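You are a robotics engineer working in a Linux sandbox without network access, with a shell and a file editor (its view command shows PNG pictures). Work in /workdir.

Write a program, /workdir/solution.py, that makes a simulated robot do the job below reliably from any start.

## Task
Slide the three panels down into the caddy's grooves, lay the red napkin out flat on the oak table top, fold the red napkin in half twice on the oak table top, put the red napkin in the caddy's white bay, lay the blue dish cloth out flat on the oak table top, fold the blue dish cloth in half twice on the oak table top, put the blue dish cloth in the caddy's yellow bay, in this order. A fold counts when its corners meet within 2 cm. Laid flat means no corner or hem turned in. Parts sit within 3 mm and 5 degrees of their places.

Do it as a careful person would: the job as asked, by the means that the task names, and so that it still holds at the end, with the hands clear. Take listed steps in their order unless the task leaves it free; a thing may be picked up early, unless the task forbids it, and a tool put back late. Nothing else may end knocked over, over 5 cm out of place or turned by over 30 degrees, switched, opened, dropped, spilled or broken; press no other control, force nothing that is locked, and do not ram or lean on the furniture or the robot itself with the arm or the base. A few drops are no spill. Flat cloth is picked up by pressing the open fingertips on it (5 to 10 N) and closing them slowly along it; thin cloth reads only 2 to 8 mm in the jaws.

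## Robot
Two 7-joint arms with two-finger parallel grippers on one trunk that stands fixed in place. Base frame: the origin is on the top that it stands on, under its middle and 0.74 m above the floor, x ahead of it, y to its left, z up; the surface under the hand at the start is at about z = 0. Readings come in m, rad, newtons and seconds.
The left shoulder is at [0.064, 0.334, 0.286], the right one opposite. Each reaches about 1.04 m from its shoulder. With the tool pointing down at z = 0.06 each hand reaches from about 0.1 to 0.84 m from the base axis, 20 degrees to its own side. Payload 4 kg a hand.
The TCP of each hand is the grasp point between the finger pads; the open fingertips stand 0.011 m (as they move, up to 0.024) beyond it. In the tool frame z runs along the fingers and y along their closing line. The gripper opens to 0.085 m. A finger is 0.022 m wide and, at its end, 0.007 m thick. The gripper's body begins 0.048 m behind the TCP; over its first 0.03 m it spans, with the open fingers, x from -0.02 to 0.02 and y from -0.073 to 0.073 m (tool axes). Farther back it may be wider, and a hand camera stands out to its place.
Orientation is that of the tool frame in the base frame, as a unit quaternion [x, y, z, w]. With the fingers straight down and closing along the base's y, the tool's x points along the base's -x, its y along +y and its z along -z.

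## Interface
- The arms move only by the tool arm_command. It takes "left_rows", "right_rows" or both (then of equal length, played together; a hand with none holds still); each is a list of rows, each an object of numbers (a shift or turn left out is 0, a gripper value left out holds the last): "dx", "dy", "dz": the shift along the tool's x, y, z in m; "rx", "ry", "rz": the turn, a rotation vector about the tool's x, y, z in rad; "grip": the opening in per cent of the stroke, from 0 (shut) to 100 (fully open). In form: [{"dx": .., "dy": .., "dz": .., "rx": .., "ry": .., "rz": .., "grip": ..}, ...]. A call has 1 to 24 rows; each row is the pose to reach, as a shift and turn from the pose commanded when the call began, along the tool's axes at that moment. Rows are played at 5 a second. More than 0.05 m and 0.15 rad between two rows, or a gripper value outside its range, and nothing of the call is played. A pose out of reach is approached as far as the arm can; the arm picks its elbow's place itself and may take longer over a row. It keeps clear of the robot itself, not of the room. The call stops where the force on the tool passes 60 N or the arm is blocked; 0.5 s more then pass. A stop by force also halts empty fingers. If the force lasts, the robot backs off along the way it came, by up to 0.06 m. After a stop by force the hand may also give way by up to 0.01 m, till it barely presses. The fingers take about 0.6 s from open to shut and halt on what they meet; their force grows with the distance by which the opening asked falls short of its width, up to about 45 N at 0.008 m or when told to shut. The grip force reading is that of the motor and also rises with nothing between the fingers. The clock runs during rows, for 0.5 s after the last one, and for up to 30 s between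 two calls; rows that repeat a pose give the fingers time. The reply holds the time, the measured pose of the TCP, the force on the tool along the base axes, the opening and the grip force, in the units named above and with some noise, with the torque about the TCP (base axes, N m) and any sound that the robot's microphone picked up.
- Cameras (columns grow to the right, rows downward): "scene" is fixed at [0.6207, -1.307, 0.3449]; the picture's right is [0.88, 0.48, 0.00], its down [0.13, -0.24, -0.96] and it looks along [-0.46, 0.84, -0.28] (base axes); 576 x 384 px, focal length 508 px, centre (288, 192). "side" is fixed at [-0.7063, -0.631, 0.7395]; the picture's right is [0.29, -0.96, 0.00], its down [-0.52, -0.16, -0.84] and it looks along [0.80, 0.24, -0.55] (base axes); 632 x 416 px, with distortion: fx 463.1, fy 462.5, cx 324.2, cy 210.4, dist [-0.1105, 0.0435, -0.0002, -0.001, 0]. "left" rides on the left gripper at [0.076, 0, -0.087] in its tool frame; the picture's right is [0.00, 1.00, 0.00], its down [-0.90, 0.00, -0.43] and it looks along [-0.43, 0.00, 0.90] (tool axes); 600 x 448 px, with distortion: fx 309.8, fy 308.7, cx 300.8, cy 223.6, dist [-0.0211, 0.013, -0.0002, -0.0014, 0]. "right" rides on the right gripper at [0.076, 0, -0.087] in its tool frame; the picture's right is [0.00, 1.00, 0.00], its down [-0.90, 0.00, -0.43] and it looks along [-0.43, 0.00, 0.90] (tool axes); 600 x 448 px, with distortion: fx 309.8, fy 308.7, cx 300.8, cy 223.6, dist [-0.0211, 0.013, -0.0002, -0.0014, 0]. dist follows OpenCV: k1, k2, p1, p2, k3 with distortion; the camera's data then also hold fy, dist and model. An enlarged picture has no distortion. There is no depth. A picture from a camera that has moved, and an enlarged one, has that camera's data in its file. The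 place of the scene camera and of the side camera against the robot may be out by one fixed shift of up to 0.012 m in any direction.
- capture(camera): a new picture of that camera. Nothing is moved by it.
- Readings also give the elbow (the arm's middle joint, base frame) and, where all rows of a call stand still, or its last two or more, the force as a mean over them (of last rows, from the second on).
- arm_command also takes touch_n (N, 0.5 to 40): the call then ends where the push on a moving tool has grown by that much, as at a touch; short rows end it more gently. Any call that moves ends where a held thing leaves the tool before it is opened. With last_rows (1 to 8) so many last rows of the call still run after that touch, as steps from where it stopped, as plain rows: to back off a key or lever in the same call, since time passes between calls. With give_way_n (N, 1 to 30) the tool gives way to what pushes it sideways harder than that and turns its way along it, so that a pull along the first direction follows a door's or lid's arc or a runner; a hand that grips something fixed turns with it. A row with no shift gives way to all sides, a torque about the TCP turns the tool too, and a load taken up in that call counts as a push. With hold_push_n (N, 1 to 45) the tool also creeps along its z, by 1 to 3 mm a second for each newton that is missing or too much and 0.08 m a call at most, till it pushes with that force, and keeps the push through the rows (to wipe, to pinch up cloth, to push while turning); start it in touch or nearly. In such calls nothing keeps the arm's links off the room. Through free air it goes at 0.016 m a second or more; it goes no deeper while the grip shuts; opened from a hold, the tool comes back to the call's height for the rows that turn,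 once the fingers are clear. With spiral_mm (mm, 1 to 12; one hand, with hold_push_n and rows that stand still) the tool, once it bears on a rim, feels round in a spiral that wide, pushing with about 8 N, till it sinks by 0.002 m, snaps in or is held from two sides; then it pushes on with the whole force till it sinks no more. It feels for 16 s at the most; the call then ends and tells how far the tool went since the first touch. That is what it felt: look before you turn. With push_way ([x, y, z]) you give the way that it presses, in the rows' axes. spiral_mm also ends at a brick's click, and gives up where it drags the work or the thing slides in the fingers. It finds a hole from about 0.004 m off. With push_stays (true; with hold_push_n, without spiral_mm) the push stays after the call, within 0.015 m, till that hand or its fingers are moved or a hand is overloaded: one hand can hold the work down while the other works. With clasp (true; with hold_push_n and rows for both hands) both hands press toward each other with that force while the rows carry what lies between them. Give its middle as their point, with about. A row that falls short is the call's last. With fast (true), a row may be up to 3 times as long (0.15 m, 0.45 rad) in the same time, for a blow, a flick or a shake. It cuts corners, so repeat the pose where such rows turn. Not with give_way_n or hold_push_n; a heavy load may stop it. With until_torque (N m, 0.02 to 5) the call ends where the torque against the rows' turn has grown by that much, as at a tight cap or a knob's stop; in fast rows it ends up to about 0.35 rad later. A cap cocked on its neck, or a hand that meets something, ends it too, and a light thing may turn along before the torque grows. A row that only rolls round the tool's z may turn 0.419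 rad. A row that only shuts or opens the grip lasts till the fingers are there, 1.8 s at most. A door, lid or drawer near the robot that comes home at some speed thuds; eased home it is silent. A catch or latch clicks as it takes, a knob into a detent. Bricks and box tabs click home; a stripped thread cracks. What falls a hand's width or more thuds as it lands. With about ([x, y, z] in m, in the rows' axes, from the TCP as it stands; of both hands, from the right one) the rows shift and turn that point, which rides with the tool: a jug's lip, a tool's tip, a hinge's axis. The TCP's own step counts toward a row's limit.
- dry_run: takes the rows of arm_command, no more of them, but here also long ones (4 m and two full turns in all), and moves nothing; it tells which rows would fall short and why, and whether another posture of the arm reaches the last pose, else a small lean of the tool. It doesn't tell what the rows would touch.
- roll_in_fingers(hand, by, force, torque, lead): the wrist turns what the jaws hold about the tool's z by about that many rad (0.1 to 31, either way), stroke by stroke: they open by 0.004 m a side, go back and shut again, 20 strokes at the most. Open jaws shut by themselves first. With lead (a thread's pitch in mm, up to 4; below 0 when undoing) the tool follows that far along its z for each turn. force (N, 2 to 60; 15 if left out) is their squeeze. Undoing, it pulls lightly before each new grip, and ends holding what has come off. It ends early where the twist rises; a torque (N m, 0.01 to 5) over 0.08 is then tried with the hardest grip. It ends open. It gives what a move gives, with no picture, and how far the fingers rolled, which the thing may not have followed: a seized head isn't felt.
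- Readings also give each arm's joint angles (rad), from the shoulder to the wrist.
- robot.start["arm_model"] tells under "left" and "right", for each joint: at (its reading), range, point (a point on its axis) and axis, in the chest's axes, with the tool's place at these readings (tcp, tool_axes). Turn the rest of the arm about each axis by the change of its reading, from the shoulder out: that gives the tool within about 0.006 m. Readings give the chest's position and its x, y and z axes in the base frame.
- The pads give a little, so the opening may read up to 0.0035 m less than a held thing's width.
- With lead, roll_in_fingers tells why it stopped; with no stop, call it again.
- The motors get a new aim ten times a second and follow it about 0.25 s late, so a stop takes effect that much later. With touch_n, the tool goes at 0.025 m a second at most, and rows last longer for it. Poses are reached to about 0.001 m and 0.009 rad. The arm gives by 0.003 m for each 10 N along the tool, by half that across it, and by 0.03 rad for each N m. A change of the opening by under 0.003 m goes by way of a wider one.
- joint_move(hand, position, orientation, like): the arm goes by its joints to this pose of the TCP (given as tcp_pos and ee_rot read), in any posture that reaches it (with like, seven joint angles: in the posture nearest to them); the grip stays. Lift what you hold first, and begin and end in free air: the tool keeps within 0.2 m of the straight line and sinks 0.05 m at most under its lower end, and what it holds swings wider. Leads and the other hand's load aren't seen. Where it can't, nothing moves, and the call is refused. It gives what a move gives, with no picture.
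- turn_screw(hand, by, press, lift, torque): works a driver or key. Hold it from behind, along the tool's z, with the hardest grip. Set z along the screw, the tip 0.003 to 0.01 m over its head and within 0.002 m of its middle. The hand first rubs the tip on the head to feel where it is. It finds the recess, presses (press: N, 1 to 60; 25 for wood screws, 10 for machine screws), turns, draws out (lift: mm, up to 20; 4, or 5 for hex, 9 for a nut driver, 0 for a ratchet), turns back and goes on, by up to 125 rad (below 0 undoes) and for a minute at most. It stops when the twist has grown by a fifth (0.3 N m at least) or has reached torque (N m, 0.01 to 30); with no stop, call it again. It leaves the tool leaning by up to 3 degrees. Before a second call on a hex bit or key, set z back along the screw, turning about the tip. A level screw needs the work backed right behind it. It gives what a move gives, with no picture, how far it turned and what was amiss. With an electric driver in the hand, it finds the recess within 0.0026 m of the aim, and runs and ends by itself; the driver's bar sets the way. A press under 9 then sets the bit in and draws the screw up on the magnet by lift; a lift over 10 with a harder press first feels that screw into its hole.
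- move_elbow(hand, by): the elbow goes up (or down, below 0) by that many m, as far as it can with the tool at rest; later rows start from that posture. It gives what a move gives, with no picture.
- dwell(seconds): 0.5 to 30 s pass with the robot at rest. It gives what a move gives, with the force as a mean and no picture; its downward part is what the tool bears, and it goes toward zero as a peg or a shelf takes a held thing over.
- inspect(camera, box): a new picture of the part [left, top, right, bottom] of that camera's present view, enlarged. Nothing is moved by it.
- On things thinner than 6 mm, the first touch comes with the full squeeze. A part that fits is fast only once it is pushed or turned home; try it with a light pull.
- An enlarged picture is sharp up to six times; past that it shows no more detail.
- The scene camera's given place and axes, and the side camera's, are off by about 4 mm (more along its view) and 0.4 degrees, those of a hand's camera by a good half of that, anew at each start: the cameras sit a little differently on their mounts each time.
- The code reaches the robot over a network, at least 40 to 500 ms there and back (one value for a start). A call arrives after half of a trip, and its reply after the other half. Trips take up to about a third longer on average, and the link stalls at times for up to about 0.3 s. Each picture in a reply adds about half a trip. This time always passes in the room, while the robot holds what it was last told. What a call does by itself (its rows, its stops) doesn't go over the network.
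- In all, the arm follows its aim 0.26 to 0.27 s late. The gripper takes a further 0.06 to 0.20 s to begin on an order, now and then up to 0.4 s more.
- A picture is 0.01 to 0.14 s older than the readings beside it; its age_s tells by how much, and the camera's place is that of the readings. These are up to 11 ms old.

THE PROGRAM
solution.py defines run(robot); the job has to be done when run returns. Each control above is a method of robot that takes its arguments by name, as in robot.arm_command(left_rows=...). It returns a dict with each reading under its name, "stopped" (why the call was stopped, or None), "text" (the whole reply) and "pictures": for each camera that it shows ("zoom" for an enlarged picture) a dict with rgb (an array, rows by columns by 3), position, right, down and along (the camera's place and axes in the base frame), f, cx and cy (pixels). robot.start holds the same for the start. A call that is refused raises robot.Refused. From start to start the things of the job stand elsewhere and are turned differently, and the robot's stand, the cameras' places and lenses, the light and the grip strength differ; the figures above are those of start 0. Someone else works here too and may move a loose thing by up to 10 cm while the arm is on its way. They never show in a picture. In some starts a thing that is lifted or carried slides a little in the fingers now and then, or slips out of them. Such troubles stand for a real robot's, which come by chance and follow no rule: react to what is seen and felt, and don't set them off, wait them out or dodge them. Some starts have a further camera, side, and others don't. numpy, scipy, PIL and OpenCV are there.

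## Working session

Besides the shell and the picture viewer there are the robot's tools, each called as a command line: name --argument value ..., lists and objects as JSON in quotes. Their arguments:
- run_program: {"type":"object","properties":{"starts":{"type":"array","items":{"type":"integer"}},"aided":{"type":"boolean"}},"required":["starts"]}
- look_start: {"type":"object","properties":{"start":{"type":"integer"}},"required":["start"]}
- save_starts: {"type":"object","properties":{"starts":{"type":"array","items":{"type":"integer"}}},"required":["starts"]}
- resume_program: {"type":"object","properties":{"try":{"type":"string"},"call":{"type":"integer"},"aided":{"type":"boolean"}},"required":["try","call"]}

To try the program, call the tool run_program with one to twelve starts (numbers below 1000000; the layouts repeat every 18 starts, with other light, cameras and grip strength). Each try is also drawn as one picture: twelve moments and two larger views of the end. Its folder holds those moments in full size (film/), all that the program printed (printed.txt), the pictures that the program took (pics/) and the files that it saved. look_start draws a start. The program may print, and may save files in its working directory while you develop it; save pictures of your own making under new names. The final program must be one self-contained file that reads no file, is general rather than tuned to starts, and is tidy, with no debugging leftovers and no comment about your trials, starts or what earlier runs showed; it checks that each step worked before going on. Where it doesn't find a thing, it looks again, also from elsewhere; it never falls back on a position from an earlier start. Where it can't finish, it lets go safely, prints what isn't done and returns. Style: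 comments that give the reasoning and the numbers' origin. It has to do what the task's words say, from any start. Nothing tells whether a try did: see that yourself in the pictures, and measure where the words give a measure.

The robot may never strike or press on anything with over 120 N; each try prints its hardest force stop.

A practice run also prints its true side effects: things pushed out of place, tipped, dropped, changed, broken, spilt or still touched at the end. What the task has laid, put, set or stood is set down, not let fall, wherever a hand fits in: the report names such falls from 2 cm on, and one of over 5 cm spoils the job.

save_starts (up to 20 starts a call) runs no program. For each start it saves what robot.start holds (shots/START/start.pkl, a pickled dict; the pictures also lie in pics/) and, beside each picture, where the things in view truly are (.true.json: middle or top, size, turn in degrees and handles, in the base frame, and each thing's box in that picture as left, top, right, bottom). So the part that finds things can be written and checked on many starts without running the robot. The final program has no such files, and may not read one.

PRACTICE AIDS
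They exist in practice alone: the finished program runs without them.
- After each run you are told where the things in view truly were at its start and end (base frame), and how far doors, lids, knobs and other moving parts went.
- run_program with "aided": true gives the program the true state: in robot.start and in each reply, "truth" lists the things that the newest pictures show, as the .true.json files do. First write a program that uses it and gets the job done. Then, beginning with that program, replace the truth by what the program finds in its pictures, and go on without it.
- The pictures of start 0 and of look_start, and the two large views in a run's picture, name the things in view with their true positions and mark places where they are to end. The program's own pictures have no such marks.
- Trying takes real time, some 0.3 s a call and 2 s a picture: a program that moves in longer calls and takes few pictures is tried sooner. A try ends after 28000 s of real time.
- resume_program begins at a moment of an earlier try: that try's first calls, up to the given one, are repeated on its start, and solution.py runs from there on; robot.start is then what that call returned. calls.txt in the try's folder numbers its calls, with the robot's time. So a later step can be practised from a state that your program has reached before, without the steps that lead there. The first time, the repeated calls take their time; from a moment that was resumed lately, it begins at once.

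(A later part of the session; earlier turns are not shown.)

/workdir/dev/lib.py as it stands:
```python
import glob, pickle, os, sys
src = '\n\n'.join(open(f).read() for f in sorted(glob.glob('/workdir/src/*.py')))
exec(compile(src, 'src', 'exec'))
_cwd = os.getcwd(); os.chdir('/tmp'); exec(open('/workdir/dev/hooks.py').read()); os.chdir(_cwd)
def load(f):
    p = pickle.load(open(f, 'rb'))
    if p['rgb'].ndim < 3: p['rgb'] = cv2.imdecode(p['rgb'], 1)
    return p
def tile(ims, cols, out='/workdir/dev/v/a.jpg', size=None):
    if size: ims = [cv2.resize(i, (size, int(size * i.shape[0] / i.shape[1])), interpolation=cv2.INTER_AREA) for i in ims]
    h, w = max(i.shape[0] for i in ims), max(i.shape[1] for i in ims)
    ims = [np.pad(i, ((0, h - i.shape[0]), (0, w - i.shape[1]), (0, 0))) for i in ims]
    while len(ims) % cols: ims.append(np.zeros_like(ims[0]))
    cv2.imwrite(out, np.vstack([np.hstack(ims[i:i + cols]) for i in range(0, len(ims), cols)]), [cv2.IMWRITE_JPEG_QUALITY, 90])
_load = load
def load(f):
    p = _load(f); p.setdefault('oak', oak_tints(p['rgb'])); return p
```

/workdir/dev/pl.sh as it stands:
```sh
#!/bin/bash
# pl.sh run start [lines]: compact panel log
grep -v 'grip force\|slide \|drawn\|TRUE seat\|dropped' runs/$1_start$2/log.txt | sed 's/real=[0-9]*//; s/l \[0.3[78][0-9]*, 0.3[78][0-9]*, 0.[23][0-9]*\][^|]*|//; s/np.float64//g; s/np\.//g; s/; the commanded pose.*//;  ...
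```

```bash
cd /workdir; for s in 7 10; do echo == $s; dev/pl.sh 018 $s 60 | grep -v 'rescue grip\|handed' | sed 's/normal.*share/ /' | cut -c1-170; done; grep -h 'TROUBLE\|UNTWIST\|PARK\|leant\|reach' runs/018_start{0,2,3,6,9,11}/log.txt | cut -d' ' -f3- | cut -c1-100| sort | uniq -c;  grep -h 'slide' runs/018_start*/log.txt | awk '{print $4}' | sort | uniq -c
```

```text
== 7
9 UNTWIST right [-0.082, -0.239, 0.698, 1.412, 0.302, 1.761, -0.707]
12 UNTWISTED [-1.157, -0.143, -0.049, 1.388, 0.086, 1.716, -0.44]
31 [0.2, -0.8] 3 []; 42 DROP f=0.63
59 [0.031, -0.617] 2 [41.3, 38.4]; 74 FALLEN [0.009, -0.539, 0.016]   0.99 cost ((-1.73), 0.0, 0.065, True_) true ([0.008, -0.541, 0.013], 90)
92 TROUBLE the grip missed the panel
108 [0.025, -0.569] 2 [45.1, 34.6]; 125 FALLEN [0.013, -0.535, 0.013]   0.99 cost ((-0.28), (0.0014), 0.065, False_) true ([0.012, -0.536, 0.013], 90)
136 ['right hand out of reach, : row 13 (row 13: joint 4 at its end ; short by 0.006 m and 0.0 rad)']
138 ['right hand out of reach, : row 3 (row 3: joint 4 at its end ; short by 0.006 m and 0.0 rad)']
138 TROUBLE a hand fell short
144 UNTWIST right [-1.173, 0.447, -1.463, 1.738, 0.459, 1.377, -1.166]
148 UNTWISTED [-0.204, 0.106, -0.065, 1.77, 0.01, 1.265, -0.648]
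158 [0.013, -0.537] 2 [46.2, 34.6]; 174 FALLEN [0.013, -0.535, 0.013]   0.99 cost ((-0.04), (0.0022), 0.065, False_) true ([0.012, -0.536, 0.013], 90)
203 ['heard: thud', 'stopped in row 20 (right hand): the held thing left the tool
221 UNTWIST right [-0.25, 0.056, -1.026, 1.543, 0.19, 1.422, -0.785]
224 UNTWISTED [0.307, 0.03, -0.422, 1.555, 0.15, 1.415, -0.738]
225 [0.42, -0.12] 2 []; 231 [0.17, -0.66] 2 [45.1, 34.1]; 242 FALLEN [0.398, -0.545, 0.012]   0.99 cost ((-0.96), (0.0026), 0.065, True_) true ([0.397, -0.546, 0.013], 90
300 [0.42, -0.12] 3 []; 320 TROUBLE the caddy is not where it was
348 UNTWIST right [-0.271, 0.077, -1.058, 1.55, 0.211, 1.417, -0.796]
352 UNTWISTED [0.492, 0.023, -0.232, 1.56, 0.145, 1.412, -0.738]
353 [0.42, -0.12] 3 []; 373 TROUBLE the panel has slid down in the fingers
381 ['stopped in row 12 (right hand): the held thing left the tool
381 TROUBLE stopped in row 12 (right hand): the held thing left the tool
394 [0.384, -0.171] 3 []; 440 seated? -1 0.8333333333333334
453 DROP f=0.88
466 [0.188, -0.575] 1 [96.9, 0.9]; 485 FALLEN [0.156, -0.566, 0.031]   0.99 cost ((-0.93), 0.0, 0.065, False) true ([0.155, -0.567, 0.031], 91)
520 [0.42, -0.12] 1 [106.5]; 529 FALLEN [0.425, -0.118, 0.005]   0.99 cost ((-1.73), 0.0, 0.065, True_) true ([0.424, -0.119, 0.005], 90)
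592 [0.42, -0.12] 2 []; 633 seated? 0 0.7291666666666666
686 seated? 1 0.8333333333333334
686 END 
== 10
26 [0.2, -0.8] 3 []; 32 TROUBLE the panel is not where it was
46 [0.088, -0.778] 3 []; 55 TROUBLE the fingers met something
66 UNTWIST right [-0.375, 0.049, 1.192, 1.555, -0.044, 1.372, -0.002]
70 UNTWISTED [-1.309, 0.04, 0.19, 1.541, 0.007, 1.365, -0.072]
71 [0.088, -0.779] 3 []; 114 seated? -1 0.8125
126 DROP f=0.86
139 [0.175, -0.583] 1 [11.0, 2.0]; 158 FALLEN [0.173, -0.569, 0.06]   0.97 cost ((-1.05), 0.0, 0.009, False) true ([0.174, -0.568, 0.06], 12)
193 [0.42, -0.12] 2 []; 234 seated? 0 0.7291666666666666
246 DROP f=0.39
249 ['heard: thud']
260 [0.191, -0.742] 0 [107.9]; 262 UNTWIST right [-0.557, 0.075, 1.089, 1.698, -0.087, 1.208, 0.091]
266 UNTWISTED [-1.374, 0.065, 0.195, 1.677, -0.014, 1.201, 0.003]
274 FALLEN [0.176, -0.757, 0.016]   0.99 cost ((-0.27), 0.0, 0.009, False) true ([0.177, -0.757, 0.017], 66)
294 TROUBLE the grip missed the panel
306 [0.16, -0.822] 0 [107.5]; 316 FALLEN [0.181, -0.749, 0.012]   0.99 cost ((-0.73), (0.0001), 0.065, False) true ([0.182, -0.749, 0.01], 79)
338 [0.259, -0.823] 0 [102.5]; 346 FALLEN [0.258, -0.822, 0.011]   0.94 cost ((-1.77), 0.0, 0.065, True_) true ([0.26, -0.822, 0.01], 89)
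370 ['heard: thud', 'stopped in row 16 (right hand): the held thing left the tool
370 TROUBLE arm_command refused: row 1 steps farther than a row can; nothing moved
381 [0.392, -0.52] 0 [62.3, 24.2]; 391 FALLEN [0.354, -0.596, 0.013]   0.99 cost ((4.83), (0.0176), 0.065, False) true ([0.355, -0.596, 0.013], 90)
412 [0.333, -0.579] 0 [77.1, 11.7]; 421 FALLEN [0.332, -0.579, 0.013]   0.99 cost ((-1.73), 0.0, 0.065, True_) true ([0.333, -0.578, 0.013], 90)
438 ['stopped in row 3 (right hand): the held thing left the tool
482 [0.42, -0.12] 1 []; 527 seated? 1 0.125
529 [0.187, -0.546] 1 []; 537 TROUBLE the panel is not where it was
548 [0.387, -0.542] 1 []; 552 TROUBLE the panel is not where it was
562 [0.39, -0.539] 1 []; 565 TROUBLE the panel is not where it was
578 [0.391, -0.549] 0 []; 584 [0.42, -0.12] 0 []; 590 [0.17, -0.66] 1 []; 598 TROUBLE the panel is not where it was
612 [0.388, -0.544] 1 []; 615 TROUBLE the panel is not where it was
625 [0.39, -0.539] 1 []; 628 TROUBLE the panel is not where it was
638 [0.39, -0.548] 0 []; 642 UNTWIST right [-0.328, 0.264, -1.449, 1.183, 0.456, 1.805, -0.97]
647 UNTWISTED [0.623, 0.056, -0.099, 1.201, 0.14, 1.737, -0.691]
648 [0.42, -0.12] 0 []; 655 [0.17, -0.66] 0 [29.9]; 676 seated? 1 0.125
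676 FALLEN [0.382, -0.546, 0.055]   0.98 cost ((-1.34), 0.0, 0.009, False) true ([0.384, -0.545, 0.055], 9)
706 [0.42, -0.12] 1 []; 754 UNTWIST right [1.175, 0.48, 2.632, 1.848, -0.211, 1.513, -0.101]
762 UNTWISTED [-0.888, -0.307, -0.033, 1.826, 0.119, 1.471, -0.716]
763 seated? 1 0.8333333333333334
763 END 
      1 TROUBLE a hand fell short
     12 TROUBLE dropped
      1 TROUBLE stopped in row 16 (right hand): the held thing left the tool; the commanded pose is now the 
      3 TROUBLE the grip missed the panel
      1 TROUBLE the left hand missed the panel
      1 UNTWIST right [-0.024, -0.431, -0.6, 1.984, -0.138, 1.342, -0.531]
      1 UNTWIST right [-0.229, 0.143, -1.141, 1.19, 0.297, 1.754, -0.822]
      1 UNTWIST right [-0.25, 0.068, -1.018, 1.541, 0.195, 1.421, -0.777]
      1 UNTWIST right [-0.372, 0.096, -1.182, 1.545, 0.239, 1.422, -0.82]
      1 UNTWIST right [-0.497, -0.126, 1.141, 1.791, 0.103, 1.208, 0.054]
      1 UNTWIST right [-0.497, 0.169, -1.398, 1.541, 0.319, 1.45, -0.909]
      1 UNTWIST right [-0.501, -0.131, 1.129, 1.796, 0.103, 1.206, 0.038]
      1 UNTWIST right [-0.524, 0.161, 1.093, 1.494, -0.152, 1.374, 0.044]
      1 UNTWIST right [-0.637, -0.202, 0.826, 1.861, 0.175, 1.223, -0.148]
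      1 UNTWIST right [-1.11, -0.405, 0.641, 1.977, 0.208, 1.302, 0.129]
      1 UNTWIST right [-1.518, -0.283, 0.84, 1.894, 0.068, 1.292, 0.77]
      1 UNTWIST right [-2.705, 0.555, -2.498, 1.841, 0.532, 1.695, -1.351]
      1 UNTWIST right [0.063, -0.417, 0.585, 1.822, 0.396, 1.574, -1.058]
      1 UNTWIST right [0.169, -0.302, 0.805, 1.41, 0.394, 1.801, -0.82]
      1 UNTWIST right [0.293, -0.347, 0.841, 1.405, 0.443, 1.836, -0.89]
      1 UNTWIST right [0.37, -0.44, 0.663, 1.819, 0.459, 1.614, -1.281]
      1 UNTWIST right [0.705, -0.41, 1.414, 1.55, 0.232, 1.763, 2.122]
      1 UNTWISTED [-0.845, -0.262, -0.023, 1.799, 0.131, 1.457, -0.752]
      1 UNTWISTED [-0.955, -0.295, 0.014, 1.817, 0.115, 1.456, -0.609]
      1 UNTWISTED [-0.958, -0.349, -0.03, 1.848, 0.108, 1.485, -0.641]
      1 UNTWISTED [-1.121, 0.052, 0.087, 1.529, -0.099, 1.733, 2.611]
      1 UNTWISTED [-1.131, -0.14, -0.031, 1.386, 0.091, 1.719, -0.45]
      1 UNTWISTED [-1.15, -0.145, -0.042, 1.389, 0.086, 1.714, -0.445]
      1 UNTWISTED [-1.4, 0.108, 0.037, 1.466, 0.024, 1.368, -0.134]
      1 UNTWISTED [-1.538, -0.031, 0.206, 1.772, -0.033, 1.206, 0.183]
      1 UNTWISTED [-1.555, -0.11, 0.072, 1.845, -0.005, 1.203, 0.058]
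      1 UNTWISTED [-1.621, -0.028, 0.113, 1.77, -0.031, 1.203, 0.169]
      1 UNTWISTED [-2.028, -0.276, 0.079, 1.965, -0.082, 1.278, 0.552]
      1 UNTWISTED [-2.475, -0.145, 0.124, 1.871, -0.157, 1.312, 1.061]
      1 UNTWISTED [0.387, 0.024, -0.328, 1.559, 0.134, 1.408, -0.724]
      1 UNTWISTED [0.476, 0.021, -0.236, 1.559, 0.133, 1.412, -0.721]
      1 UNTWISTED [0.593, 0.051, -0.127, 1.208, 0.138, 1.73, -0.686]
      1 UNTWISTED [0.6, 0.019, -0.117, 1.564, 0.136, 1.412, -0.728]
      1 UNTWISTED [0.97, -0.307, -0.051, 1.984, 0.157, 1.363, -1.04]
      1 ['right hand out of reach, approached as far as the arm can: row 14 (row 14: joint 6 at its end (1 i
     22 0
     21 1
     15 2
      7 3
```

```bash
cd /workdir && head -12 runs/018_start10/log.txt | cut -c1-220; ls runs/018_start10/pics | head -14; python3 - <<'EOF'
exec(open('dev/lib.py').read())
fs=sorted(glob.glob('runs/018_start10/pics/*right*.png')+glob.glob('runs/018_start10/pics/*zoom*.png'))[:10]
print([os.path.basename(f) for f in fs])
tile([cv2.imread(f) for f in fs[4:10]],3,size=500)
EOF
```

```text
#13 t=26 survey [0.2, -0.8] 3 []
#16 t=32 TROUBLE the panel is not where it was
#16 t=32 grip force 0.0 real=41 l [0.38, 0.38, 0.3] w0.0849 F[-0.1, 0.5, -0.4] j0.9 | r [0.088, -0.778, 0.111] w0.0274 F[0.1, 0.1, 0.1] j0.3
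#23 t=46 survey [0.088, -0.778] 3 []
#27 t=55 TROUBLE the fingers met something
#27 t=55 grip force 0.0 real=71 l [0.38, 0.38, 0.3] w0.0849 F[-0.1, 0.4, -0.6] j0.9 | r [0.088, -0.779, 0.056] w0.0277 F[0.4, -1.1, 0.5] j0.5
#32 t=66 UNTWIST right [-0.375, 0.049, 1.192, 1.555, -0.044, 1.372, -0.002]
#33 t=70 UNTWISTED [-1.309, 0.04, 0.19, 1.541, 0.007, 1.365, -0.072]
#35 t=71 survey [0.088, -0.779] 3 []
#46 t=91 slide 0 z -4.7 T -0.02
#48 t=93 slide 1 z -7.0 T -0.05
#50 t=96 slide 2 z -9.4 T 0.12
000_left.json
000_left.png
000_right.json
000_right.png
000_scene.json
000_scene.png
000_side.json
000_side.png
005_zoom.json
005_zoom.png
009_zoom.json
009_zoom.png
013_zoom.json
013_zoom.png
['000_right.png', '005_zoom.png', '009_zoom.png', '013_zoom.png', '016_zoom.png', '020_right.png', '025_zoom.png', '029_zoom.png', '033_right.png', '039_zoom.png']
```

View /workdir/dev/v/a.jpg

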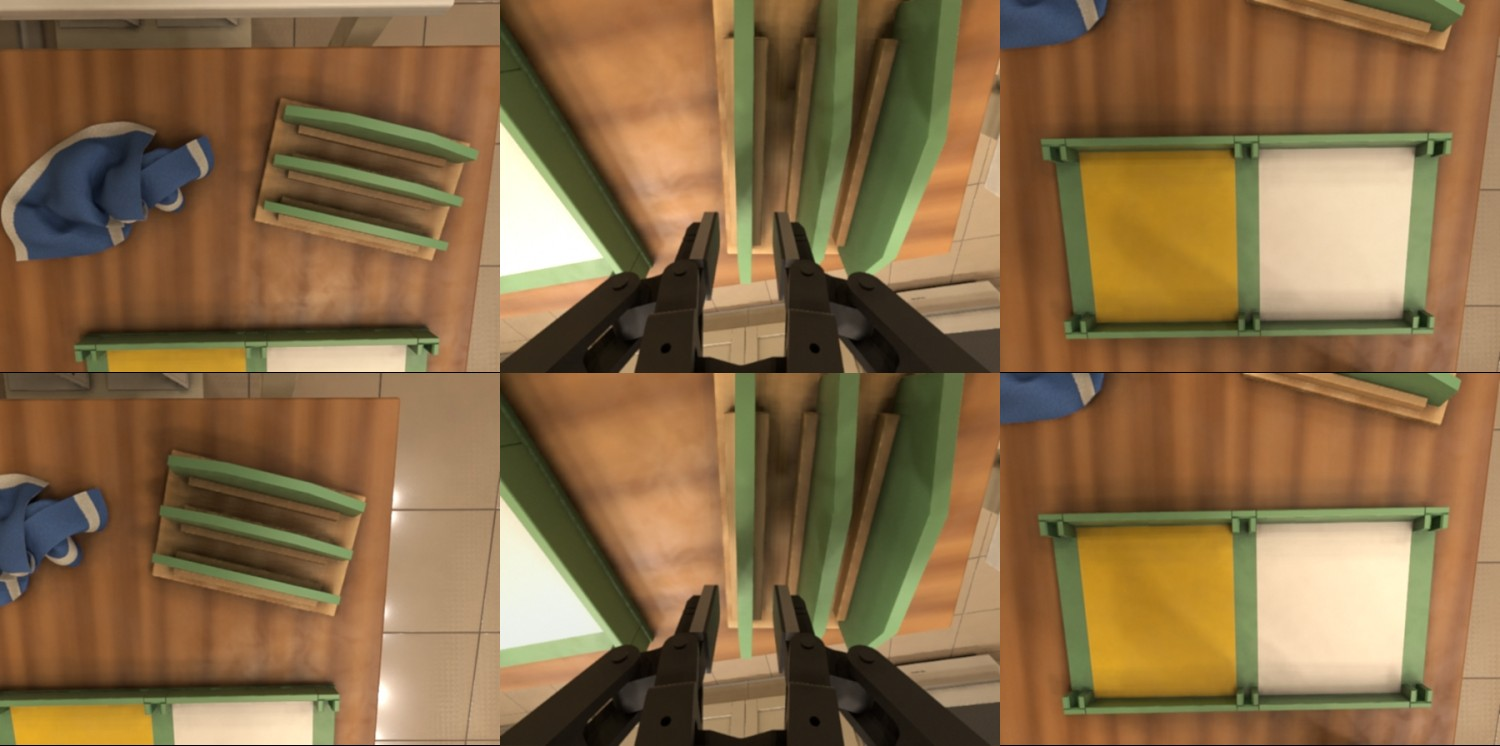

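```bash
cd /workdir; wc -l src/*.py dev/*.py
```

```text
   355 src/a_core.py
   180 src/b_see.py
   223 src/c_caddy.py
   354 src/d_panels.py
   190 src/e_cloth.py
   126 dev/base0.py
    19 dev/build.py
   253 dev/cloth0.py
    27 dev/exp1.py
   199 dev/exp10.py
    32 dev/exp11.py
    55 dev/exp12.py
    16 dev/exp13.py
    64 dev/exp2.py
    29 dev/exp3.py
    15 dev/exp4.py
   104 dev/exp5.py
   120 dev/exp6.py
   131 dev/exp7.py
   105 dev/exp8.py
   129 dev/exp9.py
    13 dev/grid.py
    66 dev/hooks.py
    17 dev/lib.py
    42 dev/mock.py
    17 dev/sheet.py
    14 dev/t1.py
    13 dev/t10.py
    14 dev/t11.py
    26 dev/t12.py
    17 dev/t13.py
    32 dev/t14.py
    19 dev/t15.py
    13 dev/t16.py
    14 dev/t17.py
    22 dev/t18.py
    10 dev/t2.py
     9 dev/t3.py
    14 dev/t4.py
    17 dev/t5.py
    13 dev/t6.py
    16 dev/t7.py
     7 dev/t8.py
    13 dev/t9.py
  3164 total
```

```bash
cd /workdir; cat src/a_core.py
```

```text
from itertools import product

import cv2
import numpy as np
from scipy.optimize import least_squares, minimize
from scipy.spatial.transform import Rotation

# ---------------------------------------------------------------------------------------------
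# Geometry. Metres, radians and newtons, in the base frame.
# ---------------------------------------------------------------------------------------------

HANDS = ('left', 'right')
OTHER = {'left': 'right', 'right': 'left'}
SIDE = {'left': 1, 'right': -1}
BASE = {'left': np.array([0.06, 0.33]), 'right': np.array([0.06, -0.33])}    # the arms' first axes
SHOULDER_Z, UPPER_ARM, FOREARM, HAND = 0.286, 0.42, 0.314, 0.31              # from the arm model
CAMERA = np.array([0.076, 0.0, -0.087])      # the hand camera in the tool frame
TIP = 0.025                                  # TCP height at which half-shut fingertips touch the table
STROKE = 0.085
EMPTY = 0.0005                               # shut jaws read up to 0.3 mm, one layer of cloth 0.7 mm
WALL_X = 0.70                                # a wall stands behind the table's far edge
CRUISE = 0.17                                # TCP height that clears everything on the table
UPRIGHT = np.zeros(2)
X, Y = np.array([1.0, 0.0]), np.array([0.0, 1.0])
WORK = np.array([0.41, 0.0])                 # the middle of the free oak that both hands reach


class Trouble(Exception):
    """A move did not go as planned; the step that asked for it lets go and looks again."""


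class GiveUp(Exception):
    """A step has used up its attempts."""


def unit(v):
    v = np.asarray(v, float)
    return v / (np.linalg.norm(v) + 1e-12)


def norm(v):
    return float(np.linalg.norm(v))


def perp(v):
    return np.array([-v[1], v[0]])


def heading(v):
    return float(np.arctan2(v[1], v[0]))


def direction(angle):
    return np.array([np.cos(angle), np.sin(angle)])


def wrap(angle, period=2 * np.pi):
    return (angle + period / 2) % period - period / 2


def turned(v, angle):
    return np.cos(angle) * np.asarray(v) + np.sin(angle) * perp(v)


def at(xy, z):
    return np.array([xy[0], xy[1], z], float)


class Pose:
    """A hand's pose: TCP, yaw, lean and jaw opening (None holds the last one).

    At yaw 0 the jaws close along y and the camera is on the -x side. The lean is a level vector
    that points the way the wrist is tipped; its length is the angle from the vertical."""

    def __init__(self, p, yaw, lean=UPRIGHT, gap=None):
        self.p, self.yaw, self.lean, self.gap = np.array(p, float), yaw, np.array(lean, float), gap

    @property
    def R(self):
        tip = Rotation.from_rotvec(at(perp(self.lean), 0)) * Rotation.from_rotvec([0, 0, self.yaw])
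        return tip.as_matrix() @ np.diag([-1.0, 1.0, -1.0])

    @classmethod
    def from_axes(cls, p, R, gap=None):
        pose = cls(p, 0.0, unit(-R[:2, 2]) * np.arccos(np.clip(-R[2, 2], -1, 1)), gap)
        return pose.but(yaw=-Rotation.from_matrix(pose.R.T @ R).as_rotvec()[2])

    def but(self, xy=None, z=None, shift=(0, 0), rise=0.0, **changes):
        p = at(self.p if xy is None else xy, self.p[2] if z is None else z) + at(shift, rise)
        return Pose(**{'p': p, 'yaw': self.yaw, 'lean': self.lean, 'gap': self.gap, **changes})

    def toward(self, other, f):
        return Pose(self.p + f * (other.p - self.p), self.yaw + f * (other.yaw - self.yaw),
                    self.lean + f * (other.lean - self.lean), other.gap)


def finger_length(gap):
    """How far the fingertips stand beyond the TCP: they swing on 57 mm links, back by 13 mm when open."""
    return 0.0245 - 0.057 * (1 - np.sqrt(1 - (gap / 0.114 - 0.09) ** 2))


def fingertips(xy, height, yaw, lean=UPRIGHT, gap=None):
    """The pose that puts the fingertips over xy, that high above the table."""
    pose = Pose(at(xy, height), yaw, lean, gap)
    return pose.but(p=pose.p - finger_length(gap or 0.0) * pose.R[:, 2])


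def wrist(pose):
    return pose.p - HAND * pose.R[:, 2]


def elbow(hand, pose):
    """The arm carries its elbow up."""
    shoulder = at(BASE[hand], SHOULDER_Z)
    span, u = norm(wrist(pose) - shoulder), unit(wrist(pose) - shoulder)
    along = np.clip((UPPER_ARM ** 2 - FOREARM ** 2 + span ** 2) / (2 * span), -UPPER_ARM, UPPER_ARM)
    return shoulder + along * u + np.sqrt(UPPER_ARM ** 2 - along ** 2) * unit([0, 0, 1] - u[2] * u)


def bearing(hand, pose):
    return heading(wrist(pose)[:2] - BASE[hand])


def yaw_range(hand, pose):
    """The last joint has one turn of travel, which ends where the camera faces the arm's base."""
    return bearing(hand, pose) + 0.17, bearing(hand, pose) + 2 * np.pi - 0.17


def joint_angles(hand, pose):
    """The posture with the elbow up, exact for a hand that leans in the arm's plane."""
    upper, fore = elbow(hand, pose) - at(BASE[hand], SHOULDER_Z), wrist(pose) - elbow(hand, pose)
    turn = bearing(hand, pose)
    bends = [np.arccos(np.clip(unit(a) @ unit(b), -1, 1)) for a, b in ((upper, fore), (fore, pose.R[:, 2]))]
    return [-SIDE[hand] * turn, np.arctan2(upper[:2] @ direction(turn), upper[2]), 0.0, bends[0], 0.0, bends[1],
            SIDE[hand] * (turn + np.pi - pose.yaw)]


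def reachable(hand, pose, slack=0.0):
    """The elbow's range keeps the wrist 0.25 to 0.72 m from the shoulder, and the wrist bends by 2.04 rad at most."""
    low, high = yaw_range(hand, pose)
    far = max(wrist(pose)[0] + 0.06, (pose.p + pose.R @ CAMERA)[0] + 0.04)
    near = min(norm(p[:2] - BASE[hand]) for p in (pose.p, wrist(pose)))
    span = norm(wrist(pose) - at(BASE[hand], SHOULDER_Z))
    return (0.26 < span < 0.71 and near > 0.15 and far < WALL_X and low - slack <= pose.yaw <= high + slack
            and joint_angles(hand, pose)[5] < 2.02)


def round_base(hand, a, b):
    """Waypoints from a to b. A wide swing keeps 0.4 m from the arm's base: nearer in, the arm twists its elbow aside."""
    turn = bearing(hand, b) - bearing(hand, a)
    way = []
    for f in (0.1, 0.3, 0.5, 0.7, 0.9):
        pose = a.toward(b, f)
        offset, least = wrist(pose)[:2] - BASE[hand], min(0.4, 0.45 * abs(turn)) * (1.0 if 0.2 < f < 0.8 else 0.85)
        way.append(pose if norm(offset) > least else pose.but(shift=least * direction(bearing(hand, a) + f * turn) - offset))
    return way + [b]


def yaws_for(hand, xy, closing, lean=UPRIGHT, z=TIP):
    """The yaws at which the hand can stand at xy with its jaws closing along the given line."""
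    yaws = heading(closing) + np.pi / 2 + np.pi * np.arange(-3, 4)
    return [yaw for yaw in yaws if reachable(hand, Pose(at(xy, z), yaw, lean))]


# Spheres (x, y, z, radius; tool frame) round fingers, knuckles, wrist and camera housing.
HAND_BALLS = np.array([
    [0, 0.03, -0.005, 0.02], [0, -0.03, -0.005, 0.02], [0, 0.047, -0.06, 0.027], [0, -0.047, -0.06, 0.027],
    [0, 0, -0.1, 0.045], [0, 0, -0.15, 0.047], [0, 0, -0.2, 0.047], [0, 0, -0.25, 0.047], [0, 0, -0.31, 0.06],
    [0.078, 0, -0.095, 0.04], [0.055, 0.028, -0.165, 0.027], [0.055, -0.028, -0.165, 0.027]])


def arm_balls(hand, pose):
    """Spheres along a whole arm."""
    w, e, shoulder = wrist(pose), elbow(hand, pose), at(BASE[hand], SHOULDER_Z)
    t = np.linspace(0, 1, 7)[1:, None]
    centres = np.vstack([pose.p + HAND_BALLS[:, :3] @ pose.R.T, w + (e - w) * t, e + (shoulder - e) * t])
    return centres, np.r_[HAND_BALLS[:, 3], [0.048] * 12]


def clearance(poses):
    """The least distance between the two arms. The robot's own guard leaves out the hand cameras."""
    (a, ra), (b, rb) = (arm_balls(hand, poses[hand]) for hand in HANDS)
    return (np.linalg.norm(a[:, None] - b[None], axis=2) - ra[:, None] - rb[None]).min()


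# ---------------------------------------------------------------------------------------------
# Moving the arms
# ---------------------------------------------------------------------------------------------

PARKED = {'left': Pose([0.38, 0.38, 0.3], 1.25 * np.pi, gap=STROKE),
          'right': Pose([0.40, -0.38, 0.3], 0.75 * np.pi, gap=STROKE)}


class Arms:
    """Turns waypoints in the base frame into arm_command rows and keeps the latest readings."""

    def __init__(self, robot):
        self.robot, self.reading = robot, robot.start
        self.camera_error, self.oak = {}, {}

    def call(self, control, **arguments):
        try:
            reply = getattr(self.robot, control)(**arguments)
        except self.robot.Refused as refusal:
            raise Trouble('%s refused: %s' % (control, refusal))
        if 'left_tcp_pos' in reply:
            self.reading = reply
        dev_call(self, control, reply)  #DEV
        return reply

    def width(self, hand):
        return self.reading[hand + '_gripper_width']

    def force(self, hand):
        return np.array(self.reading.get(hand + '_mean force', self.reading[hand + '_ft_force']), float)

    def frame(self, hand):
        return np.array(self.reading[hand + '_tcp_pos'], float), Rotation.from_quat(self.reading[hand + '_ee_rot']).as_matrix()

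    def pose(self, hand):
        pose = Pose.from_axes(*self.frame(hand))
        # The last joint's reading tells which of the yaws a full turn apart this one is.
        rough = bearing(hand, pose) + np.pi - SIDE[hand] * self.reading[hand + '_joint angles'][6]
        return pose.but(yaw=rough + wrap(pose.yaw - rough))

    def poses(self):
        return {hand: self.pose(hand) for hand in HANDS}

    @staticmethod
    def rows_between(start, ways, step):
        """Cuts waypoints (a pose or a list for each hand) into rows within the 0.05 m, 0.15 rad limit."""
        ways = {hand: way if isinstance(way, list) else [way] for hand, way in ways.items()}
        rows, now = [], start
        for k in range(max(map(len, ways.values()))):
            goal = {hand: way[min(k, len(way) - 1)] for hand, way in ways.items()}
            count = max(max(norm(g.p - now[h].p) / step, np.hypot(g.yaw - now[h].yaw, norm(g.lean - now[h].lean)) / 0.13)
                        for h, g in goal.items())
            count = max(1, int(np.ceil(count)))
            rows += [{h: now[h].toward(g, i / count) for h, g in goal.items()} for i in range(1, count + 1)]
            now = goal
        return rows

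    @staticmethod
    def keeps_apart(start, rows, room):
        """True if the arms stay that far apart, or at least come no nearer than they start."""
        room = min(room, clearance(start) - 0.003)
        return all(clearance({**start, **row}) >= room for row in rows)

    def move(self, ways, step=0.04, **options):
        """Plays the waypoints at `step` metres a row (5 rows a second). Returns True if a touch ended it."""
        rows = self.rows_between(self.poses(), ways, step)
        if not self.keeps_apart(self.poses(), rows, 0.005):
            raise Trouble('the arms would meet')
        while rows:
            part = rows[:int(np.ceil(len(rows) / np.ceil(len(rows) / 24)))]
            holding = [hand for hand in HANDS if EMPTY < self.width(hand) < 0.03]
            commands = {hand + '_rows': [self.row(hand, row[hand]) for row in part] for hand in ways}
            stopped = self.call('arm_command', **commands, **options)['stopped']
            off = [max(norm(self.pose(hand).p - row[hand].p) for hand in ways) for row in part]
            if stopped and 'as much as was asked' in stopped:
                return True
            if stopped and 'left the tool' in stopped and all(self.width(hand) > EMPTY for hand in holding):
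                rows = rows[int(np.argmin(off)) + 1:]    # a loop of cloth has only slid down to one layer
            elif stopped or (off[-1] > (0.015 if len(part) == len(rows) else 0.05) and 'hold_push_n' not in options):
                raise Trouble(stopped or 'a hand fell short')
            else:
                rows = rows[len(part):]
        return False

    def row(self, hand, pose):
        p, R = self.frame(hand)
        values = np.r_[R.T @ (pose.p - p), Rotation.from_matrix(R.T @ pose.R).as_rotvec()]
        row = dict(zip(('dx', 'dy', 'dz', 'rx', 'ry', 'rz'), map(float, values)))
        if pose.gap is not None:
            row['grip'] = float(np.clip(100 * pose.gap / STROKE, 0, 100))
        return row

    def travel(self, goals):
        """Takes the hands up, across and to their goals, in the first order that keeps the arms apart."""
        now = self.poses()
        up = {h: now[h].but(z=max(now[h].p[2], CRUISE)) for h in HANDS}
        over = {h: g.but(z=max(g.p[2], CRUISE)) for h, g in goals.items()}
        over = {**up, **over}
        aside = {h: PARKED[h].but(yaw=up[h].yaw, gap=None) for h in HANDS}
        swung = {h: PARKED[h].but(yaw=over[h].yaw, gap=None) for h in HANDS}
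        plans = [[over]]
        for first in HANDS:
            second = OTHER[first]
            plans.append([{first: over[first], second: up[second]}, over])
            plans.append([{first: up[first], second: aside[second]}, {first: over[first], second: swung[second]}, over])
        plans += [[aside, swung, {first: over[first], OTHER[first]: swung[OTHER[first]]}, over] for first in HANDS]
        ends = [{**over, **goals}] if any(g.p[2] < CRUISE for g in goals.values()) else []
        lift = [up] if any(now[h].p[2] < CRUISE - 0.005 for h in HANDS) else []
        room = min(0.03, clearance({**over, **goals}) - 0.003)
        options = []
        for plan in plans:
            ways = {h: [stage[h] for stage in lift] for h in HANDS}
            for a, b in zip([up] + plan, plan):
                swings = any(abs(bearing(h, b[h]) - bearing(h, a[h])) > 0.5 for h in HANDS)
                ways = {h: ways[h] + (round_base(h, a[h], b[h]) if swings else [b[h]]) for h in HANDS}
            ways = {h: ways[h] + [stage[h] for stage in ends] for h in HANDS}
            rows = self.rows_between(now, ways, 0.045)
            if self.keeps_apart(now, rows, room):
                options.append((len(rows), ways))
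                if plan is plans[0]:
                    break
        if not options and clearance(now) < 0.04:
            away = 0.03 * unit((now['left'].p - now['right'].p)[:2])
            self.move({h: now[h].but(shift=SIDE[h] * away, rise=0.02) for h in HANDS}, step=0.02)
            return self.travel(goals)
        if not options:
            raise Trouble('no way past the other arm')
        self.move(min(options, key=lambda option: option[0])[1], step=0.045)

    def untwist(self, hand, pose):
        """The arm picks its elbow's place itself. If that has wandered aside, goes to the pose with the elbow up."""
        angles = self.reading[hand + '_joint angles']
        if abs(angles[2]) > 1.0 or abs(angles[0] - joint_angles(hand, self.pose(hand))[0]) > 1.0:
            say('UNTWIST', hand, angles)  #DEV
            self.call('joint_move', hand=hand, position=pose.p.tolist(), orientation=Rotation.from_matrix(pose.R).as_quat().tolist(),
                      like=[float(angle) for angle in joint_angles(hand, pose)])
            say('UNTWISTED', self.reading[hand + '_joint angles'])  #DEV

    def park(self):
        """Takes the empty hands up and aside, also from a posture in which plain rows fall short."""
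        try:
            self.travel({hand: PARKED[hand].but(gap=None) for hand in HANDS})
        except Trouble as trouble:
            say('PARK', trouble)  #DEV
        for hand in HANDS:
            self.untwist(hand, PARKED[hand])

    def picture(self, camera, box=None):
        if box is None:
            picture = self.call('capture', camera=camera)['pictures'][camera]
        else:
            picture = self.call('inspect', camera=camera, box=[int(v) for v in box])['pictures']['zoom']
        # A camera's first picture is a wide one; a later close-up may show too little oak to go by.
        oak = self.oak.setdefault(camera, oak_tints(picture['rgb']))
        return corrected({**picture, 'oak': oak}, self.camera_error.get(camera, np.zeros(6)))

    def look_down(self, hand, xy, height, yaw):
        """A picture from above xy, or as near to there as the arm gets. The frame's upper part is clear of the fingers."""
        views = (Pose(at(xy + pull * unit(PARKED[hand].p[:2] - xy), height), yaw + turn, 0.2 * direction(yaw + turn), STROKE)
                 for pull in np.arange(0, 0.6, 0.02) for turn in np.pi * np.array([0, 1, -1, 0.5, -0.5]))
        pose = next(pose for pose in (view.but(p=view.p - view.R @ CAMERA) for view in views) if reachable(hand, pose))
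        self.travel({hand: pose, OTHER[hand]: PARKED[OTHER[hand]]})
        self.untwist(hand, pose)
        self.untwist(OTHER[hand], PARKED[OTHER[hand]])
        self.move({hand: pose})      # one row at rest, so that picture and readings agree
        return self.picture(hand, [122, 0, 478, 266])

    def bear(self, hand, way, push, step=0.04):
        """Plays the waypoints while the tool keeps up that push straight down."""
        self.move({hand: way}, step, hold_push_n=push, push_way=(-self.frame(hand)[1][2]).tolist())
```

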